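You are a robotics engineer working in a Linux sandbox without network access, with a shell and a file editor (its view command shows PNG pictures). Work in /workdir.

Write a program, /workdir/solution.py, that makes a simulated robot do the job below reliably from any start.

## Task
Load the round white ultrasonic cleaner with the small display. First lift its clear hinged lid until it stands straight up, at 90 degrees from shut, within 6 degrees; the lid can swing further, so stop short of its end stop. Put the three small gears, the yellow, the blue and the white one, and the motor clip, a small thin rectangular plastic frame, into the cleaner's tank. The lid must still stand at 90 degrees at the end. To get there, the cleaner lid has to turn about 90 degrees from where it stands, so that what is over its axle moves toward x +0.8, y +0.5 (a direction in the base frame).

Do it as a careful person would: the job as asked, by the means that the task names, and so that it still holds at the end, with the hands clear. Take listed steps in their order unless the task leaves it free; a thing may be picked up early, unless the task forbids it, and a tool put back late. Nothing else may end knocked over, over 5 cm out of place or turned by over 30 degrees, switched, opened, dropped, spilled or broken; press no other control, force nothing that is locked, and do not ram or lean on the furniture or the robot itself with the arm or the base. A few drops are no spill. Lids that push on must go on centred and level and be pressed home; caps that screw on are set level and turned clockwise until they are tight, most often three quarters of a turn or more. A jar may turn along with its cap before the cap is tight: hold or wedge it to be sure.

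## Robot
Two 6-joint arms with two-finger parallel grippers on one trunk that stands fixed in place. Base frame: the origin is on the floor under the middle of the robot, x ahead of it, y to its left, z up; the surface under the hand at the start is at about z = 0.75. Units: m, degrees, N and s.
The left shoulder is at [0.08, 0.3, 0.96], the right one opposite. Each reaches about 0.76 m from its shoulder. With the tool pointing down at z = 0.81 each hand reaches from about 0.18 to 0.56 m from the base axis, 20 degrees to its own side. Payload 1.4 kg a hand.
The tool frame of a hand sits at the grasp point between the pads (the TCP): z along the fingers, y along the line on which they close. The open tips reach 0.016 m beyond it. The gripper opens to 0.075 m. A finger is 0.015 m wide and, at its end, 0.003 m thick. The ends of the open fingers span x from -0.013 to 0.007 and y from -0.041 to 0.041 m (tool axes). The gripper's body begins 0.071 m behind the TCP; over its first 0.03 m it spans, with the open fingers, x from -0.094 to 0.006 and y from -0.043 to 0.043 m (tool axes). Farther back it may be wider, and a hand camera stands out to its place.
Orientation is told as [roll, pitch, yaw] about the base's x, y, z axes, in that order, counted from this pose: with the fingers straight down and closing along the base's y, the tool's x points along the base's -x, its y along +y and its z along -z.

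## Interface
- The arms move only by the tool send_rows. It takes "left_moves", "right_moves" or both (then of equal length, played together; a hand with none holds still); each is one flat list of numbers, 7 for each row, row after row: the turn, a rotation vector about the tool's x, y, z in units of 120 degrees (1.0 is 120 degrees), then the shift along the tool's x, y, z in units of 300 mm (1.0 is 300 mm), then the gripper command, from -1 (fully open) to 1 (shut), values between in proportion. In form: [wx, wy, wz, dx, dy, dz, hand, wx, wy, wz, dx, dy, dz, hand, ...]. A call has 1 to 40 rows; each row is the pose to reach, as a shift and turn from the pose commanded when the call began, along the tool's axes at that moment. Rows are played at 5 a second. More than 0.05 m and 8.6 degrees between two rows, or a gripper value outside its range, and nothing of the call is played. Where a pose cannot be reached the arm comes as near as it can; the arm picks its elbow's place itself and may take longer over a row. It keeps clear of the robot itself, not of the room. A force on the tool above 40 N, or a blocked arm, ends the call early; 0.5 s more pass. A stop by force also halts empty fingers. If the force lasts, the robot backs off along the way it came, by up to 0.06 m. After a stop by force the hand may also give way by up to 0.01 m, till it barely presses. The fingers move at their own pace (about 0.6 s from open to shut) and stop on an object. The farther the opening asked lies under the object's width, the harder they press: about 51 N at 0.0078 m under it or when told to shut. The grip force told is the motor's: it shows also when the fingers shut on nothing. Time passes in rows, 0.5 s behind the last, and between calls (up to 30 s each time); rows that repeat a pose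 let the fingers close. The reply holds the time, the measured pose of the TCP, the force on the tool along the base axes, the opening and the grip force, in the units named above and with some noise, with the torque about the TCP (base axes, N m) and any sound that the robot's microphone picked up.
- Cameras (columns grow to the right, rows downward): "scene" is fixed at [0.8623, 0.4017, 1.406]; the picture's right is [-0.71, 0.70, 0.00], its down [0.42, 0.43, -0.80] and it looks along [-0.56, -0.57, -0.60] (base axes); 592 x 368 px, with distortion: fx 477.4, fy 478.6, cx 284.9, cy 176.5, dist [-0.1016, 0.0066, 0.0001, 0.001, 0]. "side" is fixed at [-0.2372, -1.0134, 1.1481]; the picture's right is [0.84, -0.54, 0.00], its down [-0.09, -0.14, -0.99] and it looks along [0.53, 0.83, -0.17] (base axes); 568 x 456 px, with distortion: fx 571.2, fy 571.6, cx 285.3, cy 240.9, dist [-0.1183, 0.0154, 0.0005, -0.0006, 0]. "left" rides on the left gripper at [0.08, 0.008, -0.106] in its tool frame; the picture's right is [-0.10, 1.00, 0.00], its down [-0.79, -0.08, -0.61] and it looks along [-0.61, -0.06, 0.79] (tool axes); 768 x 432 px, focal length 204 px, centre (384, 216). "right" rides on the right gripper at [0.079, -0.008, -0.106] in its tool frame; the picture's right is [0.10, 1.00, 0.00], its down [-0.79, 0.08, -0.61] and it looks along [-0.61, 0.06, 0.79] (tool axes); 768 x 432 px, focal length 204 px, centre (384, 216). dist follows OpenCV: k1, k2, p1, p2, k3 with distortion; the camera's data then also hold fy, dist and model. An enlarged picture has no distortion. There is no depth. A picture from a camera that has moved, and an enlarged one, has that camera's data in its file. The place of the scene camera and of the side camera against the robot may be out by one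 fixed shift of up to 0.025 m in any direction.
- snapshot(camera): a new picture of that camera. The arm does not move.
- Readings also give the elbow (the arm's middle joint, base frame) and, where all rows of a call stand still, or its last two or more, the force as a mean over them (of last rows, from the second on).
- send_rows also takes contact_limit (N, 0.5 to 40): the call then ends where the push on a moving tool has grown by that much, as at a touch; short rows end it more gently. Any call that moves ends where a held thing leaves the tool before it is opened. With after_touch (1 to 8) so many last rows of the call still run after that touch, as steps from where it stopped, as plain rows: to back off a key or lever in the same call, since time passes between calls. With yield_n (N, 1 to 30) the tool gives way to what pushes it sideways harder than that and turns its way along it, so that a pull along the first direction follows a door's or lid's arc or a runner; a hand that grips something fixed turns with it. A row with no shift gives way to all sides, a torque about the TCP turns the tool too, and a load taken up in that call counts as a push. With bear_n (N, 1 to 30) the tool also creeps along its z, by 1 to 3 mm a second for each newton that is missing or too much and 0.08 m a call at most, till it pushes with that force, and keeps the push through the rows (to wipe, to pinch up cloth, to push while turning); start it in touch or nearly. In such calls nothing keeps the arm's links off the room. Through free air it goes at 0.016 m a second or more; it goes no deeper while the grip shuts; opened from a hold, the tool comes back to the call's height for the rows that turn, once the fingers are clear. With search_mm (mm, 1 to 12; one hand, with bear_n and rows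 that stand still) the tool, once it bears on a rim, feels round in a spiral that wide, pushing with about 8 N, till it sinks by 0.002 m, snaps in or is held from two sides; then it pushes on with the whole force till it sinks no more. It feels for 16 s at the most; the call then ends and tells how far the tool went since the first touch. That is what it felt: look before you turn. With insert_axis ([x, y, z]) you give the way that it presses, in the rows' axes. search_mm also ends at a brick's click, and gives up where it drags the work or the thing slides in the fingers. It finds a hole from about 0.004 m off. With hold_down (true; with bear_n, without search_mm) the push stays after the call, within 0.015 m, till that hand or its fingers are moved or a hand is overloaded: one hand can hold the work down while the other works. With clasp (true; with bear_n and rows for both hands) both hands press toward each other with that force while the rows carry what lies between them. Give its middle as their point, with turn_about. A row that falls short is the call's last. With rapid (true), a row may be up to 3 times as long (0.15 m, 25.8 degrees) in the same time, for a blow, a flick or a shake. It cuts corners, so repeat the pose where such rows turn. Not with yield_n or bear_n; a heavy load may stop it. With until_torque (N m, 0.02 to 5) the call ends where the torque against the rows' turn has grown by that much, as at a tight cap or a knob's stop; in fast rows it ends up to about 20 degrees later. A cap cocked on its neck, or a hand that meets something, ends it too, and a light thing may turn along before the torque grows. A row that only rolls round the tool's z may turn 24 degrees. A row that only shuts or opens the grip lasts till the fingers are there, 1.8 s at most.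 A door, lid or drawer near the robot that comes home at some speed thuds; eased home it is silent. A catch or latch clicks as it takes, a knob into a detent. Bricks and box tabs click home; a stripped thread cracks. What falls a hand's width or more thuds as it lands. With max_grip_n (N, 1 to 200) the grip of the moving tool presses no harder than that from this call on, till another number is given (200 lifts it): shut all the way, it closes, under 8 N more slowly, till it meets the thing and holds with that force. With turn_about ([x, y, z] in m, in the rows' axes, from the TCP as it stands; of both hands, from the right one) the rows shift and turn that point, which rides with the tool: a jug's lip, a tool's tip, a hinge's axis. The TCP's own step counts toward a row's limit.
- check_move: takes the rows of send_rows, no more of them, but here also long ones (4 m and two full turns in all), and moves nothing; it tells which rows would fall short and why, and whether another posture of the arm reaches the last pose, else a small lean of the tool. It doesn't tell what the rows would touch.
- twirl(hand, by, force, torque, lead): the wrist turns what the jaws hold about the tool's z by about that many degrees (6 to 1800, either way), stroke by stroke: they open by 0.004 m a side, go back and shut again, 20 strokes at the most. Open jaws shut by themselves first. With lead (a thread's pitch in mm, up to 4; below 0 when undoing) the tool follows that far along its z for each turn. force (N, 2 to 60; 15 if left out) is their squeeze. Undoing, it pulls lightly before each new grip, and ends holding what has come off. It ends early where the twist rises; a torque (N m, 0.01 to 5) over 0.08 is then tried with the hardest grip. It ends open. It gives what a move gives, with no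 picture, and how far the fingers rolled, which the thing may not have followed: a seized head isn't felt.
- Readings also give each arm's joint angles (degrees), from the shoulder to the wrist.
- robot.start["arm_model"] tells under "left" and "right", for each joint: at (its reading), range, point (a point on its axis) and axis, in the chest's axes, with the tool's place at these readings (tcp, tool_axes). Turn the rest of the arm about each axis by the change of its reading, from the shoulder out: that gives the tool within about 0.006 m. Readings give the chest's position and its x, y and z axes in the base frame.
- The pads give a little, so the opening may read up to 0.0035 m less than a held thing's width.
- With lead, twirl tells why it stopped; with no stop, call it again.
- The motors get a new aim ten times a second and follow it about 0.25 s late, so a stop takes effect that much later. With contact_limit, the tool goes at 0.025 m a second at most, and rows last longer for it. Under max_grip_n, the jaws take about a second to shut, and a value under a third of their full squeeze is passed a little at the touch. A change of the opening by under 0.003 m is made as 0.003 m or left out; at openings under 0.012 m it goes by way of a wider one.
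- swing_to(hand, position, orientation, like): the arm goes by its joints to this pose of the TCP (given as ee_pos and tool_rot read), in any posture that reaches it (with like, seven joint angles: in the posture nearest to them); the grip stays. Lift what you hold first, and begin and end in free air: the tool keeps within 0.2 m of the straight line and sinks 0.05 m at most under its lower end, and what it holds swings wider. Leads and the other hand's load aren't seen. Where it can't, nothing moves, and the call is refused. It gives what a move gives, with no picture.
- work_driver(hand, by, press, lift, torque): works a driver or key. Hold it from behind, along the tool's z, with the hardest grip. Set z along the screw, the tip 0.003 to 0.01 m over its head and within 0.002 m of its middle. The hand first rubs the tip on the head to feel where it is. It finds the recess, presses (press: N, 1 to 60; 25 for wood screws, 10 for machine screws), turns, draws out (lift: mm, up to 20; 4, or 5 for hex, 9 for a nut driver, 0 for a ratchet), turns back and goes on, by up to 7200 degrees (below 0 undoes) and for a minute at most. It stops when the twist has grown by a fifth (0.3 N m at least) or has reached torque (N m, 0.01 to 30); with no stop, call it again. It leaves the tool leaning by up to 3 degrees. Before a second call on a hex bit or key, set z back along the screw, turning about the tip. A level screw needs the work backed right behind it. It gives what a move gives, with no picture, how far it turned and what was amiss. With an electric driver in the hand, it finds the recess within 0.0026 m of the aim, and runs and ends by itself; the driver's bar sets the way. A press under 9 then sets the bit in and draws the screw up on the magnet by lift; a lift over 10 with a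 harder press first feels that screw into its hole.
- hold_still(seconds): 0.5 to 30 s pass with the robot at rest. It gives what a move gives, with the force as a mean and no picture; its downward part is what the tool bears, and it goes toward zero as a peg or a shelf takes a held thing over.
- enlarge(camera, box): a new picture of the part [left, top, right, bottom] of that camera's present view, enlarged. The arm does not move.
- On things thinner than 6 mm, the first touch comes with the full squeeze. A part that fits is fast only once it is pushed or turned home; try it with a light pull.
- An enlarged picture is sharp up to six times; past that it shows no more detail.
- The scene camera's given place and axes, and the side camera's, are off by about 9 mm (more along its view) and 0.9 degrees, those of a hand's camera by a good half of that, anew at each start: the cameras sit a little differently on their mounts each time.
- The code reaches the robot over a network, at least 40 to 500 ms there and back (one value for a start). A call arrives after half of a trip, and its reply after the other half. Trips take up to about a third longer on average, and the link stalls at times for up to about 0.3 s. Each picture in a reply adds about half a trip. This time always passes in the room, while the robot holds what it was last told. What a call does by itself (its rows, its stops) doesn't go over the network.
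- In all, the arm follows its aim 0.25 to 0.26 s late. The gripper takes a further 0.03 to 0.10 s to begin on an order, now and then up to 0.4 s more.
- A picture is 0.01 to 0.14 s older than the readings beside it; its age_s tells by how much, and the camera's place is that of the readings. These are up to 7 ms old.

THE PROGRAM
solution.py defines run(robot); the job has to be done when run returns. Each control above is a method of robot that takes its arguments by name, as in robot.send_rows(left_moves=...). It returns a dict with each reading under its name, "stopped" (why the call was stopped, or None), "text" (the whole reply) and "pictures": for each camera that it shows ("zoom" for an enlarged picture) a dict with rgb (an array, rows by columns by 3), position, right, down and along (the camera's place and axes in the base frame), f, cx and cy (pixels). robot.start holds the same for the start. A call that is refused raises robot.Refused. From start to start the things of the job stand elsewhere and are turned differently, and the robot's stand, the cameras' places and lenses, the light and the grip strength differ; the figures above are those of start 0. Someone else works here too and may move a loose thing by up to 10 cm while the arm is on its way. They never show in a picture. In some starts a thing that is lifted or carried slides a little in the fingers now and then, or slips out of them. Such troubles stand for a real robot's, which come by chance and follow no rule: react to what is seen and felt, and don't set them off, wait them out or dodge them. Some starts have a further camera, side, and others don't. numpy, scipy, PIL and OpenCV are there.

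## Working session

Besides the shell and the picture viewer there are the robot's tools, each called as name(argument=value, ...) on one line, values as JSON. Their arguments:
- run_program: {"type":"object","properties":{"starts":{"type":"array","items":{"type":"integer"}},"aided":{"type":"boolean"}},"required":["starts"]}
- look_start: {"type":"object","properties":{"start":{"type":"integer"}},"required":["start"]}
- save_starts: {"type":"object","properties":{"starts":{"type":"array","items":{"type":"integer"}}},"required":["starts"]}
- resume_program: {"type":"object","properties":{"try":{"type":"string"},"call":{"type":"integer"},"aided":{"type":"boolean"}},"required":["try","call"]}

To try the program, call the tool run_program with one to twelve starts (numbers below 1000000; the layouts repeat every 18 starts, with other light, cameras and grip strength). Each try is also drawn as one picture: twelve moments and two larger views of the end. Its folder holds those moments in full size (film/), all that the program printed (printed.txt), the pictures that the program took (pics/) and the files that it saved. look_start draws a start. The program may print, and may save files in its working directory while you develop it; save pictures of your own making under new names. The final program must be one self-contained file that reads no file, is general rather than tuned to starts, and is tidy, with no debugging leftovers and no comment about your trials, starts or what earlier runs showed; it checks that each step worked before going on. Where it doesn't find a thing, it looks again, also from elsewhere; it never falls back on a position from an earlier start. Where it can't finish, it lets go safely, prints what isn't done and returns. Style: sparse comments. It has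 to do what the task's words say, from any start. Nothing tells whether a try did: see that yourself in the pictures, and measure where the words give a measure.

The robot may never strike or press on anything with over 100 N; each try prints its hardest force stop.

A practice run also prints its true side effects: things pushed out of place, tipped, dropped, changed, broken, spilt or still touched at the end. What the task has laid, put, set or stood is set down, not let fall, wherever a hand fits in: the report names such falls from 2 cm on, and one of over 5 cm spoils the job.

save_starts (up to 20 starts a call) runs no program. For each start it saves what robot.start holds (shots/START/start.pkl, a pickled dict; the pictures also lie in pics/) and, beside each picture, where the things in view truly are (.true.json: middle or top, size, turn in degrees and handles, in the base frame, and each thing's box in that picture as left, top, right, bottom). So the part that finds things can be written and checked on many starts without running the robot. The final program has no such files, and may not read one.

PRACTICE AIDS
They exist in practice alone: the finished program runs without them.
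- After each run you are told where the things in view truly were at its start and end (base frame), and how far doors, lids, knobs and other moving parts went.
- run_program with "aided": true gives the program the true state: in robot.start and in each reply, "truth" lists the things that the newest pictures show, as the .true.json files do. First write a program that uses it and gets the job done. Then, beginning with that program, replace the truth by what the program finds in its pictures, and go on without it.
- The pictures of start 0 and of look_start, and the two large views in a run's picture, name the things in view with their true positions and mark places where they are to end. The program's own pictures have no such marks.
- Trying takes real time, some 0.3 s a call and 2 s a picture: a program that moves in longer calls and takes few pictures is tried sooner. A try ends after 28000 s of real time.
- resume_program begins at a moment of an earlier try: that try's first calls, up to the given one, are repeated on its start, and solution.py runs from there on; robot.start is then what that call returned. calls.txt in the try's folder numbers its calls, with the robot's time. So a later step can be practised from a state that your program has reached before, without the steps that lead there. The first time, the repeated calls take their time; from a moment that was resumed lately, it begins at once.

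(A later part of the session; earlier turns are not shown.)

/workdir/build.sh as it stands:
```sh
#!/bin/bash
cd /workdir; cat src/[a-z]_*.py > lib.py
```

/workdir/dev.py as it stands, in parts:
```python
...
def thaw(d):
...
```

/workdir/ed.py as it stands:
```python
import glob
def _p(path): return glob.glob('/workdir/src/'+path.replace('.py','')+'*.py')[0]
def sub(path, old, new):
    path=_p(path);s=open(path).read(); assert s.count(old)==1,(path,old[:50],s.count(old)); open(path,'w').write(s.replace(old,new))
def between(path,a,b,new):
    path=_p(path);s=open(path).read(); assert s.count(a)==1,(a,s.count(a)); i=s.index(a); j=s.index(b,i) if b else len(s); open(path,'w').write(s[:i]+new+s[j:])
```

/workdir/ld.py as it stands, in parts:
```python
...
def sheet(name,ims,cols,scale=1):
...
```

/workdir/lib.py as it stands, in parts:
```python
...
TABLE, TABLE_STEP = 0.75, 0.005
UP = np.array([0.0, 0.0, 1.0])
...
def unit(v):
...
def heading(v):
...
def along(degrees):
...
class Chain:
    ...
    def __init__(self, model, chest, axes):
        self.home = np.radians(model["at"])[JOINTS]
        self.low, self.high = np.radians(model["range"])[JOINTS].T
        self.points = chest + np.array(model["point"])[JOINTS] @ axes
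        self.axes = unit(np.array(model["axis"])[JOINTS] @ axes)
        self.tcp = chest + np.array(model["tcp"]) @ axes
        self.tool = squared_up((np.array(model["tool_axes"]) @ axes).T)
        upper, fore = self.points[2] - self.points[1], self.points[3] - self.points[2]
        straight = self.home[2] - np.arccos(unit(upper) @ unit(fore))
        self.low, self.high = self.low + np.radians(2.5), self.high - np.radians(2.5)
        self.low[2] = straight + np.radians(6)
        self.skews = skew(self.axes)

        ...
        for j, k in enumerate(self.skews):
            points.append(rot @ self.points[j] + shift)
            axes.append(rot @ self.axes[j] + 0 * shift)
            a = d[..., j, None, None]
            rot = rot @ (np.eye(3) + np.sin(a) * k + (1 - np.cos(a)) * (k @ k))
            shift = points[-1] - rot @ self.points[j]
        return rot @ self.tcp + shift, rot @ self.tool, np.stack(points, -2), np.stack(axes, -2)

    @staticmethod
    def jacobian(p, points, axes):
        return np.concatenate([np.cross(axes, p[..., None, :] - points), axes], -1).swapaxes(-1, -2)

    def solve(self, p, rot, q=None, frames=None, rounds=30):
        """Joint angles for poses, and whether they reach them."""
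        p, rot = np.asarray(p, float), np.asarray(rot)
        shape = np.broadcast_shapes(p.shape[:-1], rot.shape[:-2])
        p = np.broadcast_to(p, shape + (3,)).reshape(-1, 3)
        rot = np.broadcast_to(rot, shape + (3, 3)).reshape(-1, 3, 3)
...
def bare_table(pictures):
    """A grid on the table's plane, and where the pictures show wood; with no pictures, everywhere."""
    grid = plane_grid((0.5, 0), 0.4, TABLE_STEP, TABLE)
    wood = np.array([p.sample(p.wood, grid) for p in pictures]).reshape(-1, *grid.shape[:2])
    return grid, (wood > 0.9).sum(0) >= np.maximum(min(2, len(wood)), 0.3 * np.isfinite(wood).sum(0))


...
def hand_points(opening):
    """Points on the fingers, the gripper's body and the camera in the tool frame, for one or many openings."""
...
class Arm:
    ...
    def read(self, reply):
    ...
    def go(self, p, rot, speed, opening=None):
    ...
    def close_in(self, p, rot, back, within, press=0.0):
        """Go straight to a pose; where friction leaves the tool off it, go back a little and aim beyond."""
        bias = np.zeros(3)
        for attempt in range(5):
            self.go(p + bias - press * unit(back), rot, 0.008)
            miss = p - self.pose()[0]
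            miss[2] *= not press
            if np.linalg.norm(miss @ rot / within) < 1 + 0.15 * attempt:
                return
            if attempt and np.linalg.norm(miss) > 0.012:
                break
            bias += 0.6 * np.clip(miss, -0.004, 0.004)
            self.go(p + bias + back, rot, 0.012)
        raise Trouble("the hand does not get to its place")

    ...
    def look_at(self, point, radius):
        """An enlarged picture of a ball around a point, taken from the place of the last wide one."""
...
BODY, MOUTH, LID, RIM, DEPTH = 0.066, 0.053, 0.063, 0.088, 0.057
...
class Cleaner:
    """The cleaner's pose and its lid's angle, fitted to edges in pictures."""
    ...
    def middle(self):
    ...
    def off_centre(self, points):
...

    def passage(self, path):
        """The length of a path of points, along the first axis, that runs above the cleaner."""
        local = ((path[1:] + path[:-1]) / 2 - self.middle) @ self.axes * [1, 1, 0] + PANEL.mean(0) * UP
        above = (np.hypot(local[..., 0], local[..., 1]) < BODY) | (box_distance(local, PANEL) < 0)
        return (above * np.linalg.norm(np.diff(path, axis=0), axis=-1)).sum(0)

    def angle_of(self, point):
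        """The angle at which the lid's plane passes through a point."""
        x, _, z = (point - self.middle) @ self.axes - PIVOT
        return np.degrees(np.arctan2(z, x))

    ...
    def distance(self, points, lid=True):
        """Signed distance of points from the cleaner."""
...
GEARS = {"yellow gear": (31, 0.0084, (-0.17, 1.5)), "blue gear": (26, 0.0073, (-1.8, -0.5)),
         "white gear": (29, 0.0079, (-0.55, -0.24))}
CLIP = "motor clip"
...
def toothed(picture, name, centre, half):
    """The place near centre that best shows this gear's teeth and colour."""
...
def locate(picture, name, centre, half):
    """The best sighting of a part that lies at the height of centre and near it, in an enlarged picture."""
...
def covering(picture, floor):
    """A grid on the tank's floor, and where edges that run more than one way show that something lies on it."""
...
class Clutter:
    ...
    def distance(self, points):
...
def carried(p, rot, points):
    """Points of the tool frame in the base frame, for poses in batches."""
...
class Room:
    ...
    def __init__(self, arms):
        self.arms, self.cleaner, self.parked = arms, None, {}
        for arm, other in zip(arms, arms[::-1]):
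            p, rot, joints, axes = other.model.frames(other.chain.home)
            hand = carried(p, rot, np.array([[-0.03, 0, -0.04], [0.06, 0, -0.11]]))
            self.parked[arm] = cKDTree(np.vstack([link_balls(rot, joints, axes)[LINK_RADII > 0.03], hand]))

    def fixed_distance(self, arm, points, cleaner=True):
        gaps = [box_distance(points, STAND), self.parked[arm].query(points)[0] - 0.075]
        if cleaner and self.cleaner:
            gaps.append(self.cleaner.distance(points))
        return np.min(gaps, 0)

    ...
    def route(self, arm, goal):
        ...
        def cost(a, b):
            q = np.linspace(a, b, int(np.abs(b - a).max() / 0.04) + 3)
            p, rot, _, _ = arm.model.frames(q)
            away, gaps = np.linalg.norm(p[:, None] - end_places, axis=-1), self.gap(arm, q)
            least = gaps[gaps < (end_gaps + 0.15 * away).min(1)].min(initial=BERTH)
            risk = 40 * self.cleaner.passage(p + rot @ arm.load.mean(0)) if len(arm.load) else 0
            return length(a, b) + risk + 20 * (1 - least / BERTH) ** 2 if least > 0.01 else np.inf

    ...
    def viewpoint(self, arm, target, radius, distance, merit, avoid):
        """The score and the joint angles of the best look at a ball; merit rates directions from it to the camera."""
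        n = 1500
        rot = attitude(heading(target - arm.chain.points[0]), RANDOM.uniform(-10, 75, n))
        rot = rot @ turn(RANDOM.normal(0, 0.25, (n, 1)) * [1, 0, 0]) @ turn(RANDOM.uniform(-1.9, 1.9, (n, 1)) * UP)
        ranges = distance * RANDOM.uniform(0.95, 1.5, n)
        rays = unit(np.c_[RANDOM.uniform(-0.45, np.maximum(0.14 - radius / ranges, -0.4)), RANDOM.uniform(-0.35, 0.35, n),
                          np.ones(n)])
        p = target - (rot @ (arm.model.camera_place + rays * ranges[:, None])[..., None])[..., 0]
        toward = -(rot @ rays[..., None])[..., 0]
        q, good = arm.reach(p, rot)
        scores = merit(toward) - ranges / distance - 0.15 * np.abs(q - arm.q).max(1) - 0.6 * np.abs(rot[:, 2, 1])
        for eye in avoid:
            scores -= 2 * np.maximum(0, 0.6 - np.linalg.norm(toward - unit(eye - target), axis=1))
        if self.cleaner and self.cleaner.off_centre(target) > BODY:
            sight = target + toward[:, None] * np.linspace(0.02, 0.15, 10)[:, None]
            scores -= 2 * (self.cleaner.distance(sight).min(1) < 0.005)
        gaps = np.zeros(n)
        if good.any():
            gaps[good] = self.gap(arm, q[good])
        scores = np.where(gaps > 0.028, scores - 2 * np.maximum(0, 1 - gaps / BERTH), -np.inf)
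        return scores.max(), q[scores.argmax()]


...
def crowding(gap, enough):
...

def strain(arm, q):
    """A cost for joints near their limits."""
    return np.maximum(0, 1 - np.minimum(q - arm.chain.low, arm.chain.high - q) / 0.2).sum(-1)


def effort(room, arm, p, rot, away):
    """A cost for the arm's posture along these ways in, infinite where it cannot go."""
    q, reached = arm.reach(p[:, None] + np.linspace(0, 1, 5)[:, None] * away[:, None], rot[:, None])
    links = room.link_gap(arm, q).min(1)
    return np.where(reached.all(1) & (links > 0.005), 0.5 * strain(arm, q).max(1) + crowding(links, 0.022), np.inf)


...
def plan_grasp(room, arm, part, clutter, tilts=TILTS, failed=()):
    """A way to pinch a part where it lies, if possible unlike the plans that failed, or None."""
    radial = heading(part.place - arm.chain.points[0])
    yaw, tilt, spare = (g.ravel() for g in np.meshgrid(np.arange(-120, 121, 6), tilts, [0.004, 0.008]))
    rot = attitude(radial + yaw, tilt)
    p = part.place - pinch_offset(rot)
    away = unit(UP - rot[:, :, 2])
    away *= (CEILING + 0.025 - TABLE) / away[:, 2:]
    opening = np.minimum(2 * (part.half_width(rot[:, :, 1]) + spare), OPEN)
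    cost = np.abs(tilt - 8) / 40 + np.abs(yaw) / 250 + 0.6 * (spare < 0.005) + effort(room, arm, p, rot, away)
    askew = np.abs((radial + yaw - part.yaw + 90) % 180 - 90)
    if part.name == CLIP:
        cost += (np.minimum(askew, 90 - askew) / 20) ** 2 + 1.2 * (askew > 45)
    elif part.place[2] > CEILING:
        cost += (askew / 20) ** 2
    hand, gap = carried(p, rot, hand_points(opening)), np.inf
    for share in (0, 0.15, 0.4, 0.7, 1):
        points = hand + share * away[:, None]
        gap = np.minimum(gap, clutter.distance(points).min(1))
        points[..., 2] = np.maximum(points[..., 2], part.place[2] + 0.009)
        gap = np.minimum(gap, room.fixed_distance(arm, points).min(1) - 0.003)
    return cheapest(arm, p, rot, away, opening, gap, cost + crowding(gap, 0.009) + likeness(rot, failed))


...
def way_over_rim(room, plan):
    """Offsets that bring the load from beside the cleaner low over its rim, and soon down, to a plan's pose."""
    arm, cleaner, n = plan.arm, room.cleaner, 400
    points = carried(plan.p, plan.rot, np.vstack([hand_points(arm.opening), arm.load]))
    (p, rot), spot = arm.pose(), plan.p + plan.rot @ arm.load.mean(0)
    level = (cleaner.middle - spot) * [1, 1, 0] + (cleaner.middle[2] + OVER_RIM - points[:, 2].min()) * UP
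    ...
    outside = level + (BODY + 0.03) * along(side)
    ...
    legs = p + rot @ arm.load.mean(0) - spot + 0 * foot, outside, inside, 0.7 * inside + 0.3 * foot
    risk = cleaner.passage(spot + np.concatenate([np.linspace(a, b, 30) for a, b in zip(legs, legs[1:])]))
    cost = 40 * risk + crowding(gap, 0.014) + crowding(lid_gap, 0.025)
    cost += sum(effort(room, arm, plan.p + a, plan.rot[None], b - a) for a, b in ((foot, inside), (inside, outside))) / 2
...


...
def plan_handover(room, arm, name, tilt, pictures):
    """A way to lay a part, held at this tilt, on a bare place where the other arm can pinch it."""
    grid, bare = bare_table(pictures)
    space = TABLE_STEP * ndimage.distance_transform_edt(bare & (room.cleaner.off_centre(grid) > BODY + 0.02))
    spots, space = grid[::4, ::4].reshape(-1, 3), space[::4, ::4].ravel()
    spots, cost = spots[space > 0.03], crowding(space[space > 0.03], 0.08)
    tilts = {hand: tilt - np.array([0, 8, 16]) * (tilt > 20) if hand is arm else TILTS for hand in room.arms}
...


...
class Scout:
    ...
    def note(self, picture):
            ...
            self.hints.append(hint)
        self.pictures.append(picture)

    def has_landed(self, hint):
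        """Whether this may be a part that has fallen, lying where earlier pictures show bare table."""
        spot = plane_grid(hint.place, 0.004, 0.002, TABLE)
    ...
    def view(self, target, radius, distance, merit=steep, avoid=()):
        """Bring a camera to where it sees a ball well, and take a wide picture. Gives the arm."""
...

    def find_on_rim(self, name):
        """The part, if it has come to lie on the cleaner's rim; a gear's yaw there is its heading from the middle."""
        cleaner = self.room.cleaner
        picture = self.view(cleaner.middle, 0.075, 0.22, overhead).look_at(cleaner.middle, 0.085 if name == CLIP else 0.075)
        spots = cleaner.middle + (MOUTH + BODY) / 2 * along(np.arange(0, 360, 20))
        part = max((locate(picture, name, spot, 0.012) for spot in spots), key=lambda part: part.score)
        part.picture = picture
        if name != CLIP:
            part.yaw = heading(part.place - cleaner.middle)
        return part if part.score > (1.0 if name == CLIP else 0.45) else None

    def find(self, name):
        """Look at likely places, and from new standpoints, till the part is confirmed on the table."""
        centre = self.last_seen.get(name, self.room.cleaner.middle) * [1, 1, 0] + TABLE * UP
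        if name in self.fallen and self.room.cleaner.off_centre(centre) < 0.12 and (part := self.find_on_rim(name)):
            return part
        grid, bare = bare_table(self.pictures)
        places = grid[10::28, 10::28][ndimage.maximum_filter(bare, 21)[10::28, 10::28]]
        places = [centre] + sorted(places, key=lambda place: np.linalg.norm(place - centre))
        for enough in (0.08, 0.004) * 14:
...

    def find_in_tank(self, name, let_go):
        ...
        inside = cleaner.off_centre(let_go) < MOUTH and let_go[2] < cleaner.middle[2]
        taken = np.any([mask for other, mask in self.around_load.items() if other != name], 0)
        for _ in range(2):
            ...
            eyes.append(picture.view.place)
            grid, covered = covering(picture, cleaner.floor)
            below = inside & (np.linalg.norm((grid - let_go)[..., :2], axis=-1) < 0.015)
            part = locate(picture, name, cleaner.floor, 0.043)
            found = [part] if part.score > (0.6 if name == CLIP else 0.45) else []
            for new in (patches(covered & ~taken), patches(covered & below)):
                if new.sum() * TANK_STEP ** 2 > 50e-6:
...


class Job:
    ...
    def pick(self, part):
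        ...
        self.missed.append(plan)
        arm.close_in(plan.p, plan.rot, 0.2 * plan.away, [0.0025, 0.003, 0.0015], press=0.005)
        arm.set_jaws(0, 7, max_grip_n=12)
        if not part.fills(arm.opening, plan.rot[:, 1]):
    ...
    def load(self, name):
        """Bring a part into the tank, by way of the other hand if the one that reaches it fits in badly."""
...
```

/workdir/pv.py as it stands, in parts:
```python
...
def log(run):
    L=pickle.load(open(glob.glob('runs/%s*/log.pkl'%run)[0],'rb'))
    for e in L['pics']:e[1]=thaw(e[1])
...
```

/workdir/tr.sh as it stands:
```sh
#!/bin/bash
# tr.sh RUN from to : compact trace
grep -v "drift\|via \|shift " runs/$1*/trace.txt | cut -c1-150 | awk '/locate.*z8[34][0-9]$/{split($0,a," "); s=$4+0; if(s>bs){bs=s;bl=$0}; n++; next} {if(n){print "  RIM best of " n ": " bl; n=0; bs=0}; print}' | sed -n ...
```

View /workdir/runs/020_start91/film.png

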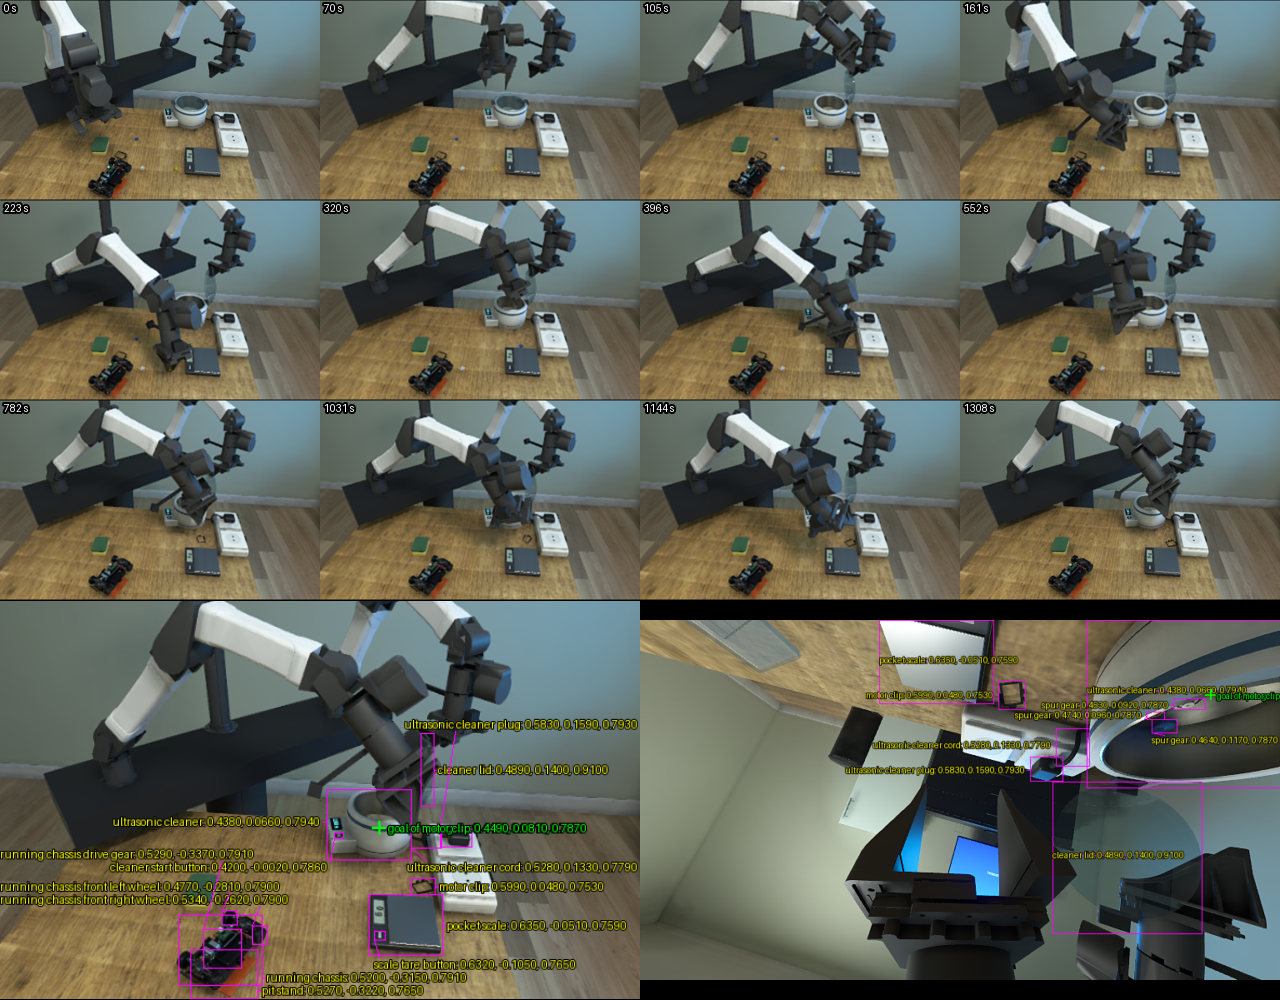

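```bash
cd /workdir; ./tr.sh 020_start91 190 290 | grep -v "go close_in<set\|go withdraw\|z781"; cat an18.py
```

```text
  locate#124 motor clip 1.17 [578.8  61.2] off [-0.5  0.5] links 7 el 69 z750
  plan_grasp right gap -2 open 57 y77 t50 l0
  locate#126 motor clip 1.34 [576.8  57.7] off [-2.  -3.5] links 7 el 40 z750
  plan_grasp right gap -2 open 57 y77 t50 l0
  locate#128 motor clip 1.79 [578.8  61.7] off [0.  0.5] links 7 el 58 z750
  plan_grasp right gap -2 open 57 y77 t50 l0
  plan_grasp left gap -9 open 65 y35 t35 l-0
  locate#130 motor clip 1.31 [580.3  55.7] off [ 1.5 -5.5] links 7 el 31 z750
   go close_in<pick<load miss [-3.   2.6 -5.4] F [-13.1, -6.9, 3.1] w56.6 t1092
   go close_in<pick<load miss [ 3.1 -2.3  3.7] F [5.8, 2.6, -1.1] w56.5 t1094
   go close_in<pick<load miss [-3.6  3.7 -5.6] F [-6.4, -5.0, 3.0] w56.5 t1096
   jaws 0.0 -> 0.1 11.4 N
   jaws 56.6 -> 56.5 0.1 N
TROUBLE fingers missed motor clip pick<load<fetch
  tank#135 let go [ 46.8 -28.9 107.7] new None
  locate#137 motor clip 1.28 [600.7  55.3] off [0.  2.5] links 7 el 68 z750
  plan_grasp right gap 2 open 64 y51 t45 l-0
  locate#139 motor clip 1.64 [600.7  56.3] off [0. 1.] links 7 el 55 z750
  plan_grasp right gap 2 open 64 y51 t45 l-0
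  locate#141 motor clip 1.27 [600.2  52.3] off [-0.5 -3. ] links 7 el 39 z750
  plan_grasp right gap 2 open 64 y51 t45 l-0
  locate#143 motor clip 1.10 [599.7  51.3] off [-1. -4.] links 7 el 34 z750
   go close_in<pick<load miss [-3.2  0.2 -6.9] F [-4.3, -2.2, 3.1] w63.5 t1198
   go close_in<pick<load miss [ 2.3 -0.5  5.6] F [6.8, 3.4, -1.3] w63.5 t1199
   go close_in<pick<load miss [-1.9  1.9 -6.1] F [-4.5, -3.4, 2.3] w63.5 t1201
   jaws 0.0 -> 30.4 11.7 N
  STOP stopped in row 3 (right hand): the held thing left the tool; the commanded pose is now the [-8.9, -4.9, 1.3]
TROUBLE  row 3 (right hand): held thing left tool; commanded pose is now measu play<play<send
   jaws 0.0 -> 0.0 0.1 N
   jaws 63.8 -> 63.7 0.0 N
  locate#146 motor clip 1.22 [609.4  57.3] off [3.5 2. ] links 0 el 45 z750
  plan_grasp right gap -4 open 59 y51 t50 l0
  plan_grasp left gap -12 open 57 y36 t50 l0
  locate#148 motor clip 0.81 [602.9  56.3] off [-6.5 -1. ] links 7 el 66 z750
  plan_grasp right gap -4 open 59 y51 t50 l0
  plan_grasp left gap -12 open 57 y36 t50 l0
  locate#150 motor clip 0.92 [605.4  55.8] off [-4.  -1.5] links 7 el 69 z750
  plan_grasp right gap -4 open 59 y51 t50 l0
  plan_grasp left gap -12 open 57 y36 t50 l0
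TROUBLE motor clip is out of reach choose_grasp<pick<load
  locate#152 motor clip 0.85 [602.6  56.5] off [-3.   0.5] links 7 el 67 z750
  plan_grasp right gap -0 open 58 y51 t45 l0
Traceback (most recent call last):
  File "solution.py", line 1900, in run
    try: _run(robot)
         ~~~~^^^^^^^
  File "solution.py", line 1812, in run
    for step, trouble in Job(robot).run().items():
                         ~~~~~~~~~~~~~~^^
  File "solution.py", line 1801, in run
    undone["loading the " + name] = self.attempt(self.fetch, name)
                                    ~~~~~~~~~~~~^^^^^^^^^^^^^^^^^^
  File "solution.py", line 1784, in attempt
    return step(*arguments)
  File "solution.py", line 1749, in fetch
    self.load(name)
    ~~~~~~~~~^^^^^^
  File "solution.py", line 1719, in load
    grasp = self.pick(self.scout.find(name))
  File "solution.py", line 1671, in pick
    plan = self.choose_grasp(part)
  File "solution.py", line 1659, in choose_grasp
    arm = self.scout.view(part.place, 0.04, 0.18, steep, [picture.view.place for picture in fresh[::2]])
  File "solution.py", line 1422, in view
    self.travel(arm, q)
    ~~~~~~~~~~~^^^^^^^^
  File "solution.py", line 1367, in travel
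    arm.follow(self.room.route(arm, goal), 0.03 if len(arm.load) else 0.04, opening)
    ~~~~~~~~~~^^^^^^^^^^^^^^^^^^^^^^^^^^^^^^^^^^^^^^^^^^^^^^^^^^^^^^^^^^^^^^^^^^^^^^
  File "solution.py", line 1886, in follow
    _follow(arm,path,speed,opening,**k)
    ~~~~~~~^^^^^^^^^^^^^^^^^^^^^^^^^^^^
  File "solution.py", line 596, in follow
    self.send(np.array(aims + aims[-1:]), opening, **options)
    ~~~~~~~~~^^^^^^^^^^^^^^^^^^^^^^^^^^^^^^^^^^^^^^^^^^^^^^^^
  File "solution.py", line 542, in send
    self.play(batch, **options)
    ~~~~~~~~~^^^^^^^^^^^^^^^^^^
  File "solution.py", line 1864, in play
    try: _play(arm,aims,**k)
         ~~~~~^^^^^^^^^^^^^^
  File "solution.py", line 557, in play
    self.read(self.robot.send_rows(**{self.side + "_moves": rows.ravel().tolist()}, **options))
    ~~~~~~~~~^^^^^^^^^^^^^^^^^^^^^^^^^^^^^^^^^^^^^^^^^^^^^^^^^^^^^^^^^^^^^^^^^^^^^^^^^^^^^^^^^^
  File "solution.py", line 1834, in new
    r=old(*a,**k);after(r,*a,**k);return r
                  ~~~~~^^^^^^^^^^
  File "solution.py", line 1852, in on_read
    if reply['clock']>1300: raise TimeUp()
                            ^^^^^^^^^^^^^^
<run_path>.TimeUp

"""an18.py RUN line... : model gaps at the moves logged at these trace lines"""
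import sys,glob,pickle,types,numpy as np
from lib import *
np.set_printoptions(precision=0,suppress=True,linewidth=200)
d=glob.glob('runs/%s*'%sys.argv[1])[0];L=pickle.load(open(d+'/log.pkl','rb'))
st=pickle.load(open('shots/0/start.pkl','rb'));rb=types.SimpleNamespace(start=st)
arms=[Arm(rb,'right'),Arm(rb,'left')]
for a,e in zip(arms,L['errors']):a.model.errors=e
room=Room(arms);c=Cleaner((0,0),0);c.pose,c.angle=L['cleaner'];room.cleaner=c
for m in L['moves']:
    if int(sys.argv[2])<=m[9]<=int(sys.argv[3]):
        a=arms[m[0]=='left'];a.opening=m[7]
        for nm,q in(('end',m[5]),('aim',m[4][-1])):
            p,rot,j,ax=a.model.frames(q);B=link_balls(rot,j,ax);H=carried(p,rot,hand_points(m[7]))
            g=c.distance(B)-LINK_RADII;h=c.distance(H);o=room.parked[a].query(B)[0]-.075-LINK_RADII
            print(m[9],m[0][0],m[1][:22],len(m[4]),nm,'p',p*1000,'link %.0f #%d'%(g.min()*1e3,g.argmin()),'hand %.0f'%(h.min()*1e3),hand_points(m[7])[h.argmin()]*1e3,'lid %.0f'%(1e3*c.lid_distance(H,c.angle).min()),'low %.0f'%(H[:,2].min()*1e3-750),'other %.0f'%(o.min()*1e3),'stand %.0f'%(1e3*(box_distance(B,STAND)-LINK_RADII).min()),'q',np.degrees(q))
```

```bash
cd /workdir; cat an17.py; python3 an17.py 2>&1 | tail -50
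```

```text
import sys,glob,pickle,re,numpy as np
from lib import *
np.set_printoptions(precision=0,suppress=True)
st=pickle.load(open('shots/0/start.pkl','rb'))
ch={s:Chain(st['arm_model'][s],np.array(st['chest position']),np.array(st['chest axes'])) for s in('left','right')}
for d in sorted(glob.glob('runs/01[3-9]_*')+glob.glob('runs/02*')):
    try: L=pickle.load(open(d+'/log.pkl','rb'));T=open(d+'/trace.txt').read().split('\n')
    except Exception as e: continue
    c=L['cleaner'][0]
    for i,l in enumerate(T):
        if 'STOP' in l and 'held thing' in l:
            grip=[x for x in T[:i] if 'jaws 0.0 ->' in x][-1].strip()
            m=[m for m in L.get('moves',[]) if m[9]>=i+1]
            where=''
            if m:
                m=m[0];p=ch[m[0]].frames(m[5])[0];where='%s of %d rows, r %.0f z %.0f'%(m[1],len(m[4]),np.linalg.norm((p-c[:3])[:2])*1000,(p[2]-.75)*1000)
            nxt=[x for x in T[i:i+8] if 'tank#' in x]
            print(d[5:],re.search(r'row \d+',l).group(0),grip,where,'|',nxt[0][-22:] if nxt else '')
013_start21 row 15 jaws 0.0 -> 14.4 14.8 N  | 
013_start23 row 13 jaws 0.0 -> 14.5 13.9 N  | 
014_start44 row 3 jaws 0.0 -> 15.6 13.0 N send<follow<go of 8 rows, r 340 z 47 | 
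014_start46 row 3 jaws 0.0 -> 14.2 15.2 N send<set_jaws<pick of 7 rows, r 323 z 20 | 
014_start46 row 9 jaws 0.0 -> 31.6 13.7 N send<follow<travel of 14 rows, r 66 z 145 |  -63.3 114.9] new None
014_start51 row 7 jaws 0.0 -> 15.5 15.5 N send<follow<go of 7 rows, r 18 z 76 |  46.7] new [23.5 -6.3]
014_start51 row 14 jaws 0.0 -> 31.9 9.7 N send<follow<travel of 25 rows, r 152 z 152 | 
014_start53 row 6 jaws 0.0 -> 15.5 14.1 N send<follow<travel of 14 rows, r 89 z 141 | 111.9] new [35.5 11.3]
017_start57 row 6 jaws 0.0 -> 14.3 13.6 N send<follow<travel of 19 rows, r 160 z 131 | 
017_start68 row 3 jaws 0.0 -> 16.7 8.5 N send<set_jaws<pick of 7 rows, r 258 z 32 | 
017_start71 row 4 jaws 0.0 -> 13.0 10.9 N send<follow<go of 5 rows, r 23 z 55 | 
019_start76 row 12 jaws 0.0 -> 16.7 12.8 N send<follow<travel of 12 rows, r 21 z 141 | 0.3] new [-38.2   4.3]
019_start76 row 11 jaws 0.0 -> 14.6 8.7 N send<follow<travel of 16 rows, r 79 z 145 | 1 113.2] new [4.7 7.5]
019_start78 row 4 jaws 0.0 -> 5.1 12.5 N send<follow<go of 7 rows, r 10 z 95 | 
019_start83 row 10 jaws 0.0 -> 16.6 14.9 N send<follow<travel of 11 rows, r 19 z 138 |    2.6 110.7] new None
020_start105 row 1 jaws 0.0 -> 13.3 14.2 N send<set_jaws<pick of 7 rows, r 99 z 19 |  -35.2 113. ] new None
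020_start91 row 2 jaws 0.0 -> 25.8 4.1 N send<set_jaws<pick of 7 rows, r 269 z 8 | 
020_start91 row 13 jaws 0.0 -> 14.4 13.3 N send<follow<follow of 13 rows, r 110 z 107 |  -94.2  82.7] new None
020_start91 row 3 jaws 0.0 -> 30.4 11.7 N send<follow<follow of 9 rows, r 141 z 31 | 
020_start97 row 7 jaws 0.0 -> 16.6 14.7 N send<follow<follow of 13 rows, r 129 z 130 | 
```

```bash
cd /workdir; cat > t40.py <<'E'
from pv import *
ims=[]
for run in sys.argv[1:]:
    L=pickle.load(open(glob.glob('runs/%s*/log.pkl'%run)[0],'rb'))
    P=[thaw(e[1]) for e in L['pics'][:20] if not e[0].startswith('look_at')]
    grid,bare=bare_table(P)
    space=TABLE_STEP*ndimage.distance_transform_edt(ndimage.binary_closing(bare,iterations=2))
    im=np.dstack([np.uint8(255*np.clip(space/.04,0,1))]*3);im[~bare&(space==0)]=(60,0,0)
    c=Cleaner((0,0),0);c.pose=L['cleaner'][0];im[c.off_centre(grid)<BODY]=(0,90,255)
    im=np.ascontiguousarray(cv2.resize(im[::-1,::-1],None,fx=2,fy=2,interpolation=0));cv2.putText(im,str(int(run.split('start')[1])%18),(5,20),0,.7,(255,255,0),2);ims.append(im)
sheet('a',ims,4,1)
E
python3 t40.py 020_start91 020_start97 020_start104 020_start105 019_start76 019_start78 019_start82 019_start83 017_start54 017_start56 017_start57 013_start23
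```

```text
(no output)
```

View /workdir/v/a.png

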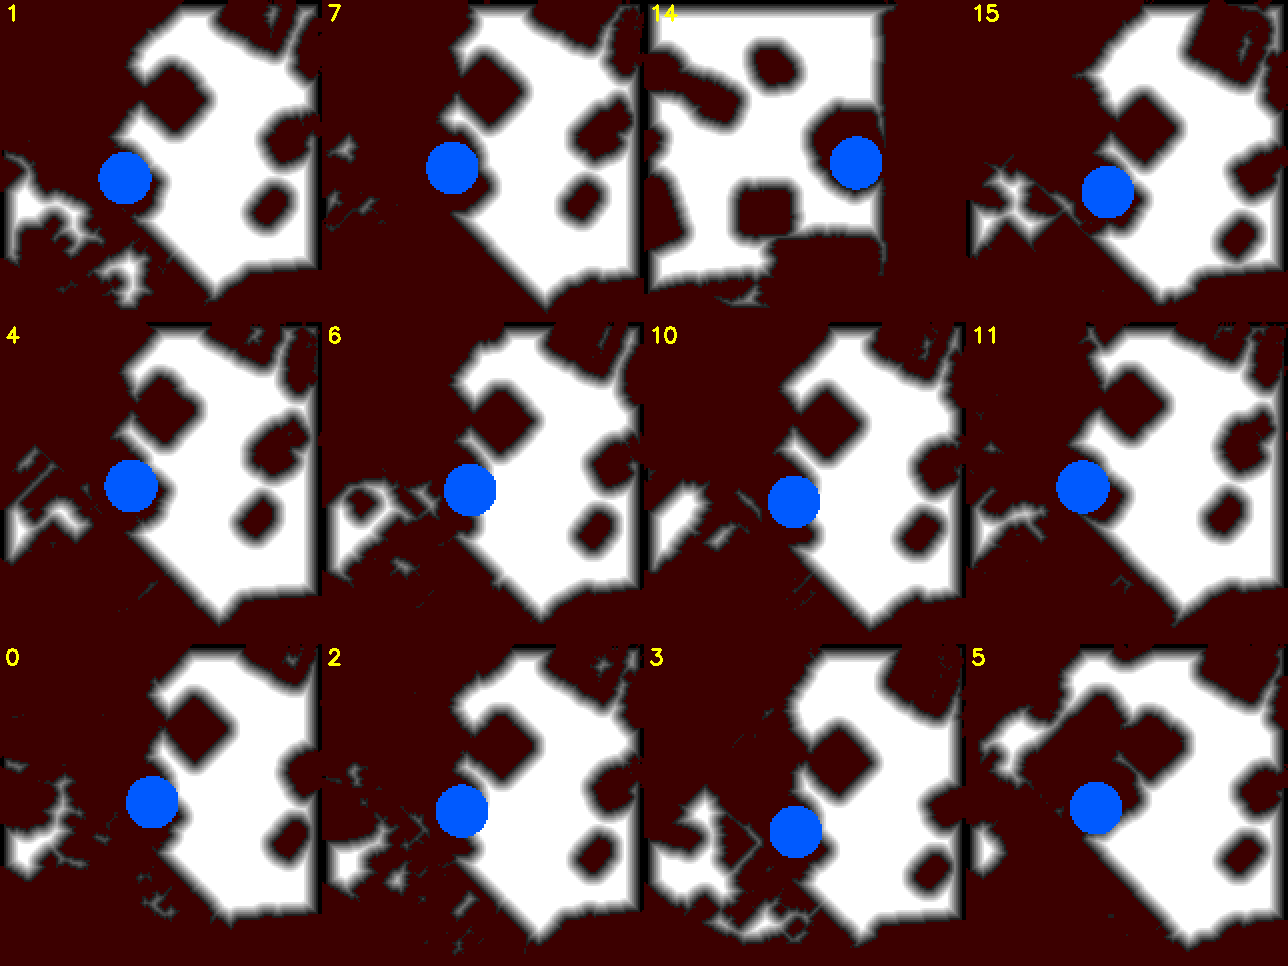

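```bash
cd /workdir; cp -r src src_020; cat > /tmp/e.py <<'E'
from ed import *
sub('b_calib','''    """A grid on the table's plane, and where the pictures show wood; with no pictures, everywhere."""''','''    """A grid on the table's plane, and the largest stretch where the pictures show wood; with no pictures, all."""''')
sub('b_calib','''    return grid, (wood > 0.9).sum(0) >= np.maximum(min(2, len(wood)), 0.3 * np.isfinite(wood).sum(0))
''','''    bare = (wood > 0.9).sum(0) >= np.maximum(min(2, len(wood)), 0.3 * np.isfinite(wood).sum(0))
    pieces, _ = ndimage.label(ndimage.binary_opening(bare, iterations=2))
    return grid, pieces == np.bincount(pieces.ravel(), minlength=2)[1:].argmax() + 1
''')
between('e_cleaner','    def passage(self, path):','    def angle_of(','''    def in_sight(self, points, eye, margin):
        """Whether points in the tank are seen from eye with a margin to the rim."""
        crossing = points + (eye - points) * (self.middle[2] + 0.003 - points[..., 2:]) / (eye - points)[..., 2:]
        return self.off_centre(crossing) < MOUTH - margin

''')
sub('g_room','''        self.arms, self.cleaner, self.parked = arms, None, {}
''','''        self.arms, self.cleaner, self.parked = arms, None, {}
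        self.map_table([])
''')
sub('g_room','''    def fixed_distance(self, arm''','''    def map_table(self, pictures):
        """Note how much open table there is round each point of a grid."""
        self.grid, bare = bare_table(pictures)
        self.space = TABLE_STEP * ndimage.distance_transform_edt(ndimage.binary_closing(bare, iterations=2))

    def exposure(self, path):
        """The length of a path of points, along the first axis, that is not above open table; the tank counts double."""
        middles = (path[1:] + path[:-1]) / 2
        index = np.moveaxis((middles - self.grid[0, 0])[..., :2] / TABLE_STEP, -1, 0)
        share = np.clip(1 - ndimage.map_coordinates(self.space, index, order=1) / 0.04, 0, 1)
        return ((share + (self.cleaner.off_centre(middles) < BODY)) * np.linalg.norm(np.diff(path, axis=0), axis=-1)).sum(0)

    def fixed_distance(self, arm''')
sub('g_room','40 * self.cleaner.passage(p + rot @ arm.load.mean(0))','20 * self.exposure(p + rot @ arm.load.mean(0))')
sub('h_plans','risk = cleaner.passage(spot +','risk = room.exposure(spot +')
sub('h_plans','cost = 40 * risk + crowding(gap, 0.014)','cost = 20 * risk + crowding(gap, 0.014)')
sub('h_plans','''    grid, bare = bare_table(pictures)
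    space = TABLE_STEP * ndimage.distance_transform_edt(bare & (room.cleaner.off_centre(grid) > BODY + 0.02))
    spots, space = grid[::4, ::4].reshape(-1, 3), space[::4, ::4].ravel()
''','''    spots = room.grid[::4, ::4].reshape(-1, 3)
    space = np.minimum(room.space[::4, ::4].ravel(), room.cleaner.off_centre(spots) - BODY - 0.02)
''')
sub('h_plans','''    hand, gap = carried(p, rot, hand_points(opening)), np.inf
''','''    hand, gap = carried(p, rot, hand_points(opening)), np.inf
    camera_margin = 0.1 * np.maximum(hand_points(0)[:, 0] - 0.01, 0)
''')
sub('h_plans','gap = np.minimum(gap, clutter.distance(points).min(1))','gap = np.minimum(gap, (clutter.distance(points) - camera_margin).min(1))')
sub('d_arm','self.go(p + bias - press * unit(back), rot, 0.008)','self.go(p + bias - press * UP, rot, 0.008)')
sub('i_job','''        arm.close_in(plan.p, plan.rot, 0.2 * plan.away, [0.0025, 0.003, 0.0015], press=0.005)
''','''        creep = 0.002 * plan.rot[:, 2] * [1, 1, 0]  # Slanted fingers slide forward as they settle on the table.
        arm.close_in(plan.p - creep, plan.rot, 0.2 * plan.away, [0.0025, 0.003, 0.0015], press=0.005)
''')
sub('i_job','''        self.pictures.append(picture)

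    def has_landed''','''        self.pictures.append(picture)
        self.room.map_table(self.pictures)

    def has_landed''')
sub('i_job','''        grid, bare = bare_table(self.pictures)
        places = grid[10::28, 10::28][ndimage.maximum_filter(bare, 21)[10::28, 10::28]]
''','''        places = self.room.grid[10::28, 10::28][ndimage.maximum_filter(self.room.space, 21)[10::28, 10::28] > 0]
''')
E
python3 /tmp/e.py; ./build.sh
cat > t41.py <<'E'
"""t41.py RUN: rim and tank scores in the tank pictures"""
from pv import *
for run in sys.argv[1:]:
    L=pickle.load(open(glob.glob('runs/%s*/log.pkl'%run)[0],'rb'))
    c=Cleaner((0,0),0);c.pose=L['cleaner'][0]
    for i,e in enumerate(L['pics']):
        if e[0].startswith('look_at<find_on_rim') or e[0].startswith('look_at<find_in_tank'):
            t=[v for k,v in e[4].items() if k[0]=='motor clip'][0]['centre']
            if i<60 and t[2]<.8: continue
            p=thaw(e[1]);spots=c.middle+(MOUTH+BODY)/2*along(np.arange(0,360,20))
            b=max((locate(p,CLIP,s,.012) for s in spots),key=lambda s:s.score)
            print(run,i,e[0][8:20],'clip true',t,'rim best %.2f'%b.score,b.place*1000,'el %.0f'%np.degrees(np.arcsin(unit(p.view.place-c.middle)[2])),flush=True)
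E
python3 t41.py 020_start97 020_start104
```

```text
020_start97 66 find_in_tank clip true [0.3, -0.2, 0.753] rim best 1.06 [425.7  41.3 838. ] el 76
020_start97 73 find_in_tank clip true [0.445, 0.113, 0.841] rim best 0.87 [436.7 109.8 838. ] el 63
020_start97 75 find_in_tank clip true [0.445, 0.113, 0.841] rim best 1.08 [429.7  43.3 838. ] el 82
020_start97 77 find_in_tank clip true [0.445, 0.113, 0.841] rim best 0.87 [421.8  69.  838. ] el 61
020_start104 60 find_in_tank clip true [0.662, -0.028, 0.753] rim best 0.72 [ 548.1 -116.8  837.9] el 79
020_start104 93 find_in_tank clip true [0.509, -0.078, 0.841] rim best 1.00 [ 555.1 -143.5  837.9] el 88
020_start104 95 find_in_tank clip true [0.509, -0.078, 0.841] rim best 1.09 [494.1 -70.6 837.9] el 63
020_start104 97 find_in_tank clip true [0.509, -0.078, 0.841] rim best 0.67 [ 551.6 -144.5  837.9] el 87
020_start104 99 find_in_tank clip true [0.509, -0.078, 0.841] rim best 0.72 [ 544.6 -103.3  837.9] el 57
```

```bash
cd /workdir; python3 pv.py 020_start97 3 0.55 73 75 77; cp v/a.png v/b.png; python3 pv.py 020_start104 3 0.55 93 95 99; python3 -c "
import cv2,numpy as np
cv2.imwrite('v/a.png',np.vstack([cv2.imread('v/b.png'),cv2.imread('v/a.png')]))"
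```

```text
(no output)
```

View /workdir/v/a.png

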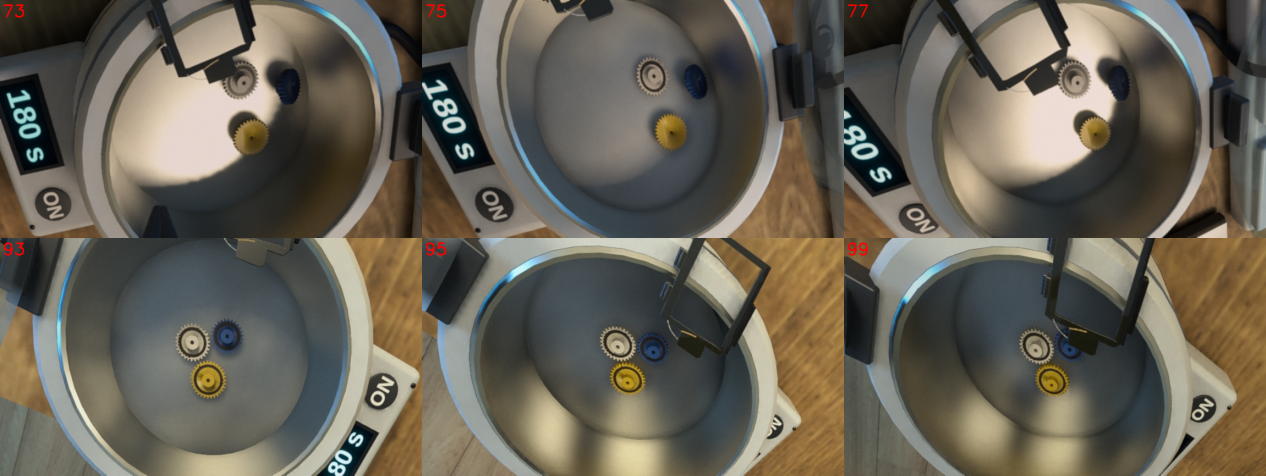

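```bash
cd /workdir; cat > /tmp/e.py <<'E'
from ed import *
between('i_job','    def find_on_rim(self, name):','    def find(self, name):','''    def find_on_rim(self, name):
        """A gear that has come to lie on the cleaner's rim; its yaw there is its heading from the middle."""
        cleaner = self.room.cleaner
        picture = self.view(cleaner.middle, 0.075, 0.22, overhead).look_at(cleaner.middle, 0.075)
        spots = cleaner.middle + (MOUTH + BODY) / 2 * along(np.arange(0, 360, 20))
        gear = max((toothed(picture, name, spot, 0.012) for spot in spots), key=lambda gear: gear.score)
        gear.picture, gear.yaw = picture, heading(gear.place - cleaner.middle)
        return gear if gear.score > 0.35 else None

''')
sub('i_job','''        if name in self.fallen and self.room.cleaner.off_centre(centre) < 0.12 and (part := self.find_on_rim(name)):
            return part
''','''        near = name in self.fallen and self.room.cleaner.off_centre(centre) < 0.12
        if gear := near and name in GEARS and self.find_on_rim(name):
            return gear
''')
sub('i_job','''        taken = np.any([mask''','''        overhang = 0 if inside else 0.025 if name == CLIP else 0.005
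        taken = np.any([mask''')
sub('i_job','''            grid, covered = covering(picture, cleaner.floor)
''','''            grid, covered = covering(picture, cleaner.floor)
            covered &= cleaner.in_sight(grid, eyes[-1], overhang)
''')
sub('i_job','''            found = [part] if part.score > (0.6 if name == CLIP else 0.45) else []
''','''            clear = cleaner.in_sight(part.place, eyes[-1], overhang)
            found = [part] if clear and part.score > (0.6 if name == CLIP else 0.45) else []
''')
sub('a_geom','self.low[2] = straight + np.radians(6)','self.low[2] = straight + np.radians(13)')
sub('a_geom','''    @staticmethod
    def jacobian(''','''    def strain(self, q):
        """A cost for joints near their limits."""
        return np.maximum(0, 1 - np.minimum(q - self.low, self.high - q) / 0.2).sum(-1)

    @staticmethod
    def jacobian(''')
between('h_plans','def strain(arm, q):','def effort(','')
import re
s=open('src/h_plans.py').read().replace('strain(arm, q)','arm.chain.strain(q)');open('src/h_plans.py','w').write(s)
sub('g_room','''        for eye in avoid:''','''        scores -= arm.chain.strain(q)
        for eye in avoid:''')
E
python3 /tmp/e.py; ./build.sh; awk 'length>125' lib.py; cat t37.py
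```

```text
    return parts + [box((-0.097, -0.043, -0.09), (0.007, 0.043, -0.062)), box((-0.073, -0.029, -0.15), (-0.015, 0.029, -0.09))]
import sys,types,time
from an7 import *
np.set_printoptions(precision=0,suppress=True,linewidth=220)
NM={.018:'yellow gear',.015:'blue gear',.016:'white gear',.032:CLIP}
class NoClutter:
    def distance(s,p): return 1+0*p[...,0]
for n in map(int,sys.argv[1:]):
    s=pickle.load(open(f'shots/{n}/start.pkl','rb'));T=things(n);rb=types.SimpleNamespace(start=s)
    arms=[Arm(rb,'right'),Arm(rb,'left')];room=Room(arms)
    l=T['cleaner lid',0];piv=np.array(l['pivot']);u=unit((np.array(l['handles'][0])-piv)*[1,1,0])
    c=Cleaner(piv+.069*u,0.);c.pose[5]=np.radians(heading(u));room.cleaner=c
    c.angle=90.;taken=[];out=[]
    for key,th in sorted(T.items(),key=lambda kv:[.018,.015,.016,.032].index(kv[0][1]) if kv[0][1] in NM else 9):
        if key[0] not in('spur gear','motor clip'):continue
        part=Sighting(NM[key[1]],np.r_[th['centre'][:2],TABLE],1,th['yaw']+90)
        for a in arms:
            g=plan_grasp(room,a,part,NoClutter())
            if g is None: continue
            a.opening,a.load=2*part.half_width(g.rot[:,1]),(part.corners()-g.p)@g.rot;a.q=a.reach(g.p+g.away,g.rot)[0]
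            pl=plan_placing(room,a,g.rot,taken,[])
            if pl is None: out.append('none');continue
            t=time.time();w=way_over_rim(room,pl);t1=time.time()
            goal=a.reach(pl.p+w[0],pl.rot)[0];r=room.route(a,goal);t2=time.time()
            q=np.vstack([np.linspace(x,y,40) for x,y in zip([a.q]+r,r)]);p,R=a.model.frames(q)[:2];tr=p+R@a.load.mean(0)
            spot=pl.p+pl.rot@a.load.mean(0);ww=np.vstack([np.linspace(x,y,30) for x,y in zip(w,w[1:])]);path=spot+ww
            pts=carried(pl.p,pl.rot,np.vstack([hand_points(a.opening),a.load]))
            gp=tank_gaps(c,pts[None],ww[:,None]).ravel();lk=room.link_gap(a,a.reach(pl.p+ww,pl.rot)[0]).min()
            high=(c.off_centre(path)<MOUTH)&(path[:,2]-.787>.05);ex=(np.linalg.norm(np.diff(path,axis=0),axis=1)*high[1:]).sum()
            out.append('%s%d g%.0f/%.0f lid%.0f lk%.0f high%.0f tr%.0f+%.0f(%d) s%.0f %.0fs'%(part.name[0],len(w),pl.gap*1e3,gp[0]*1e3,gp[1]*1e3,lk*1e3,ex*1e3,1e3*c.passage(tr),1e3*np.linalg.norm(np.diff(tr,axis=0),axis=1).sum(),len(r),heading((path[0]-c.middle)@c.axes),t2-t))
            taken.append(Sighting(part.name,spot,0));break
    print(n,' | '.join(out),flush=True)
```

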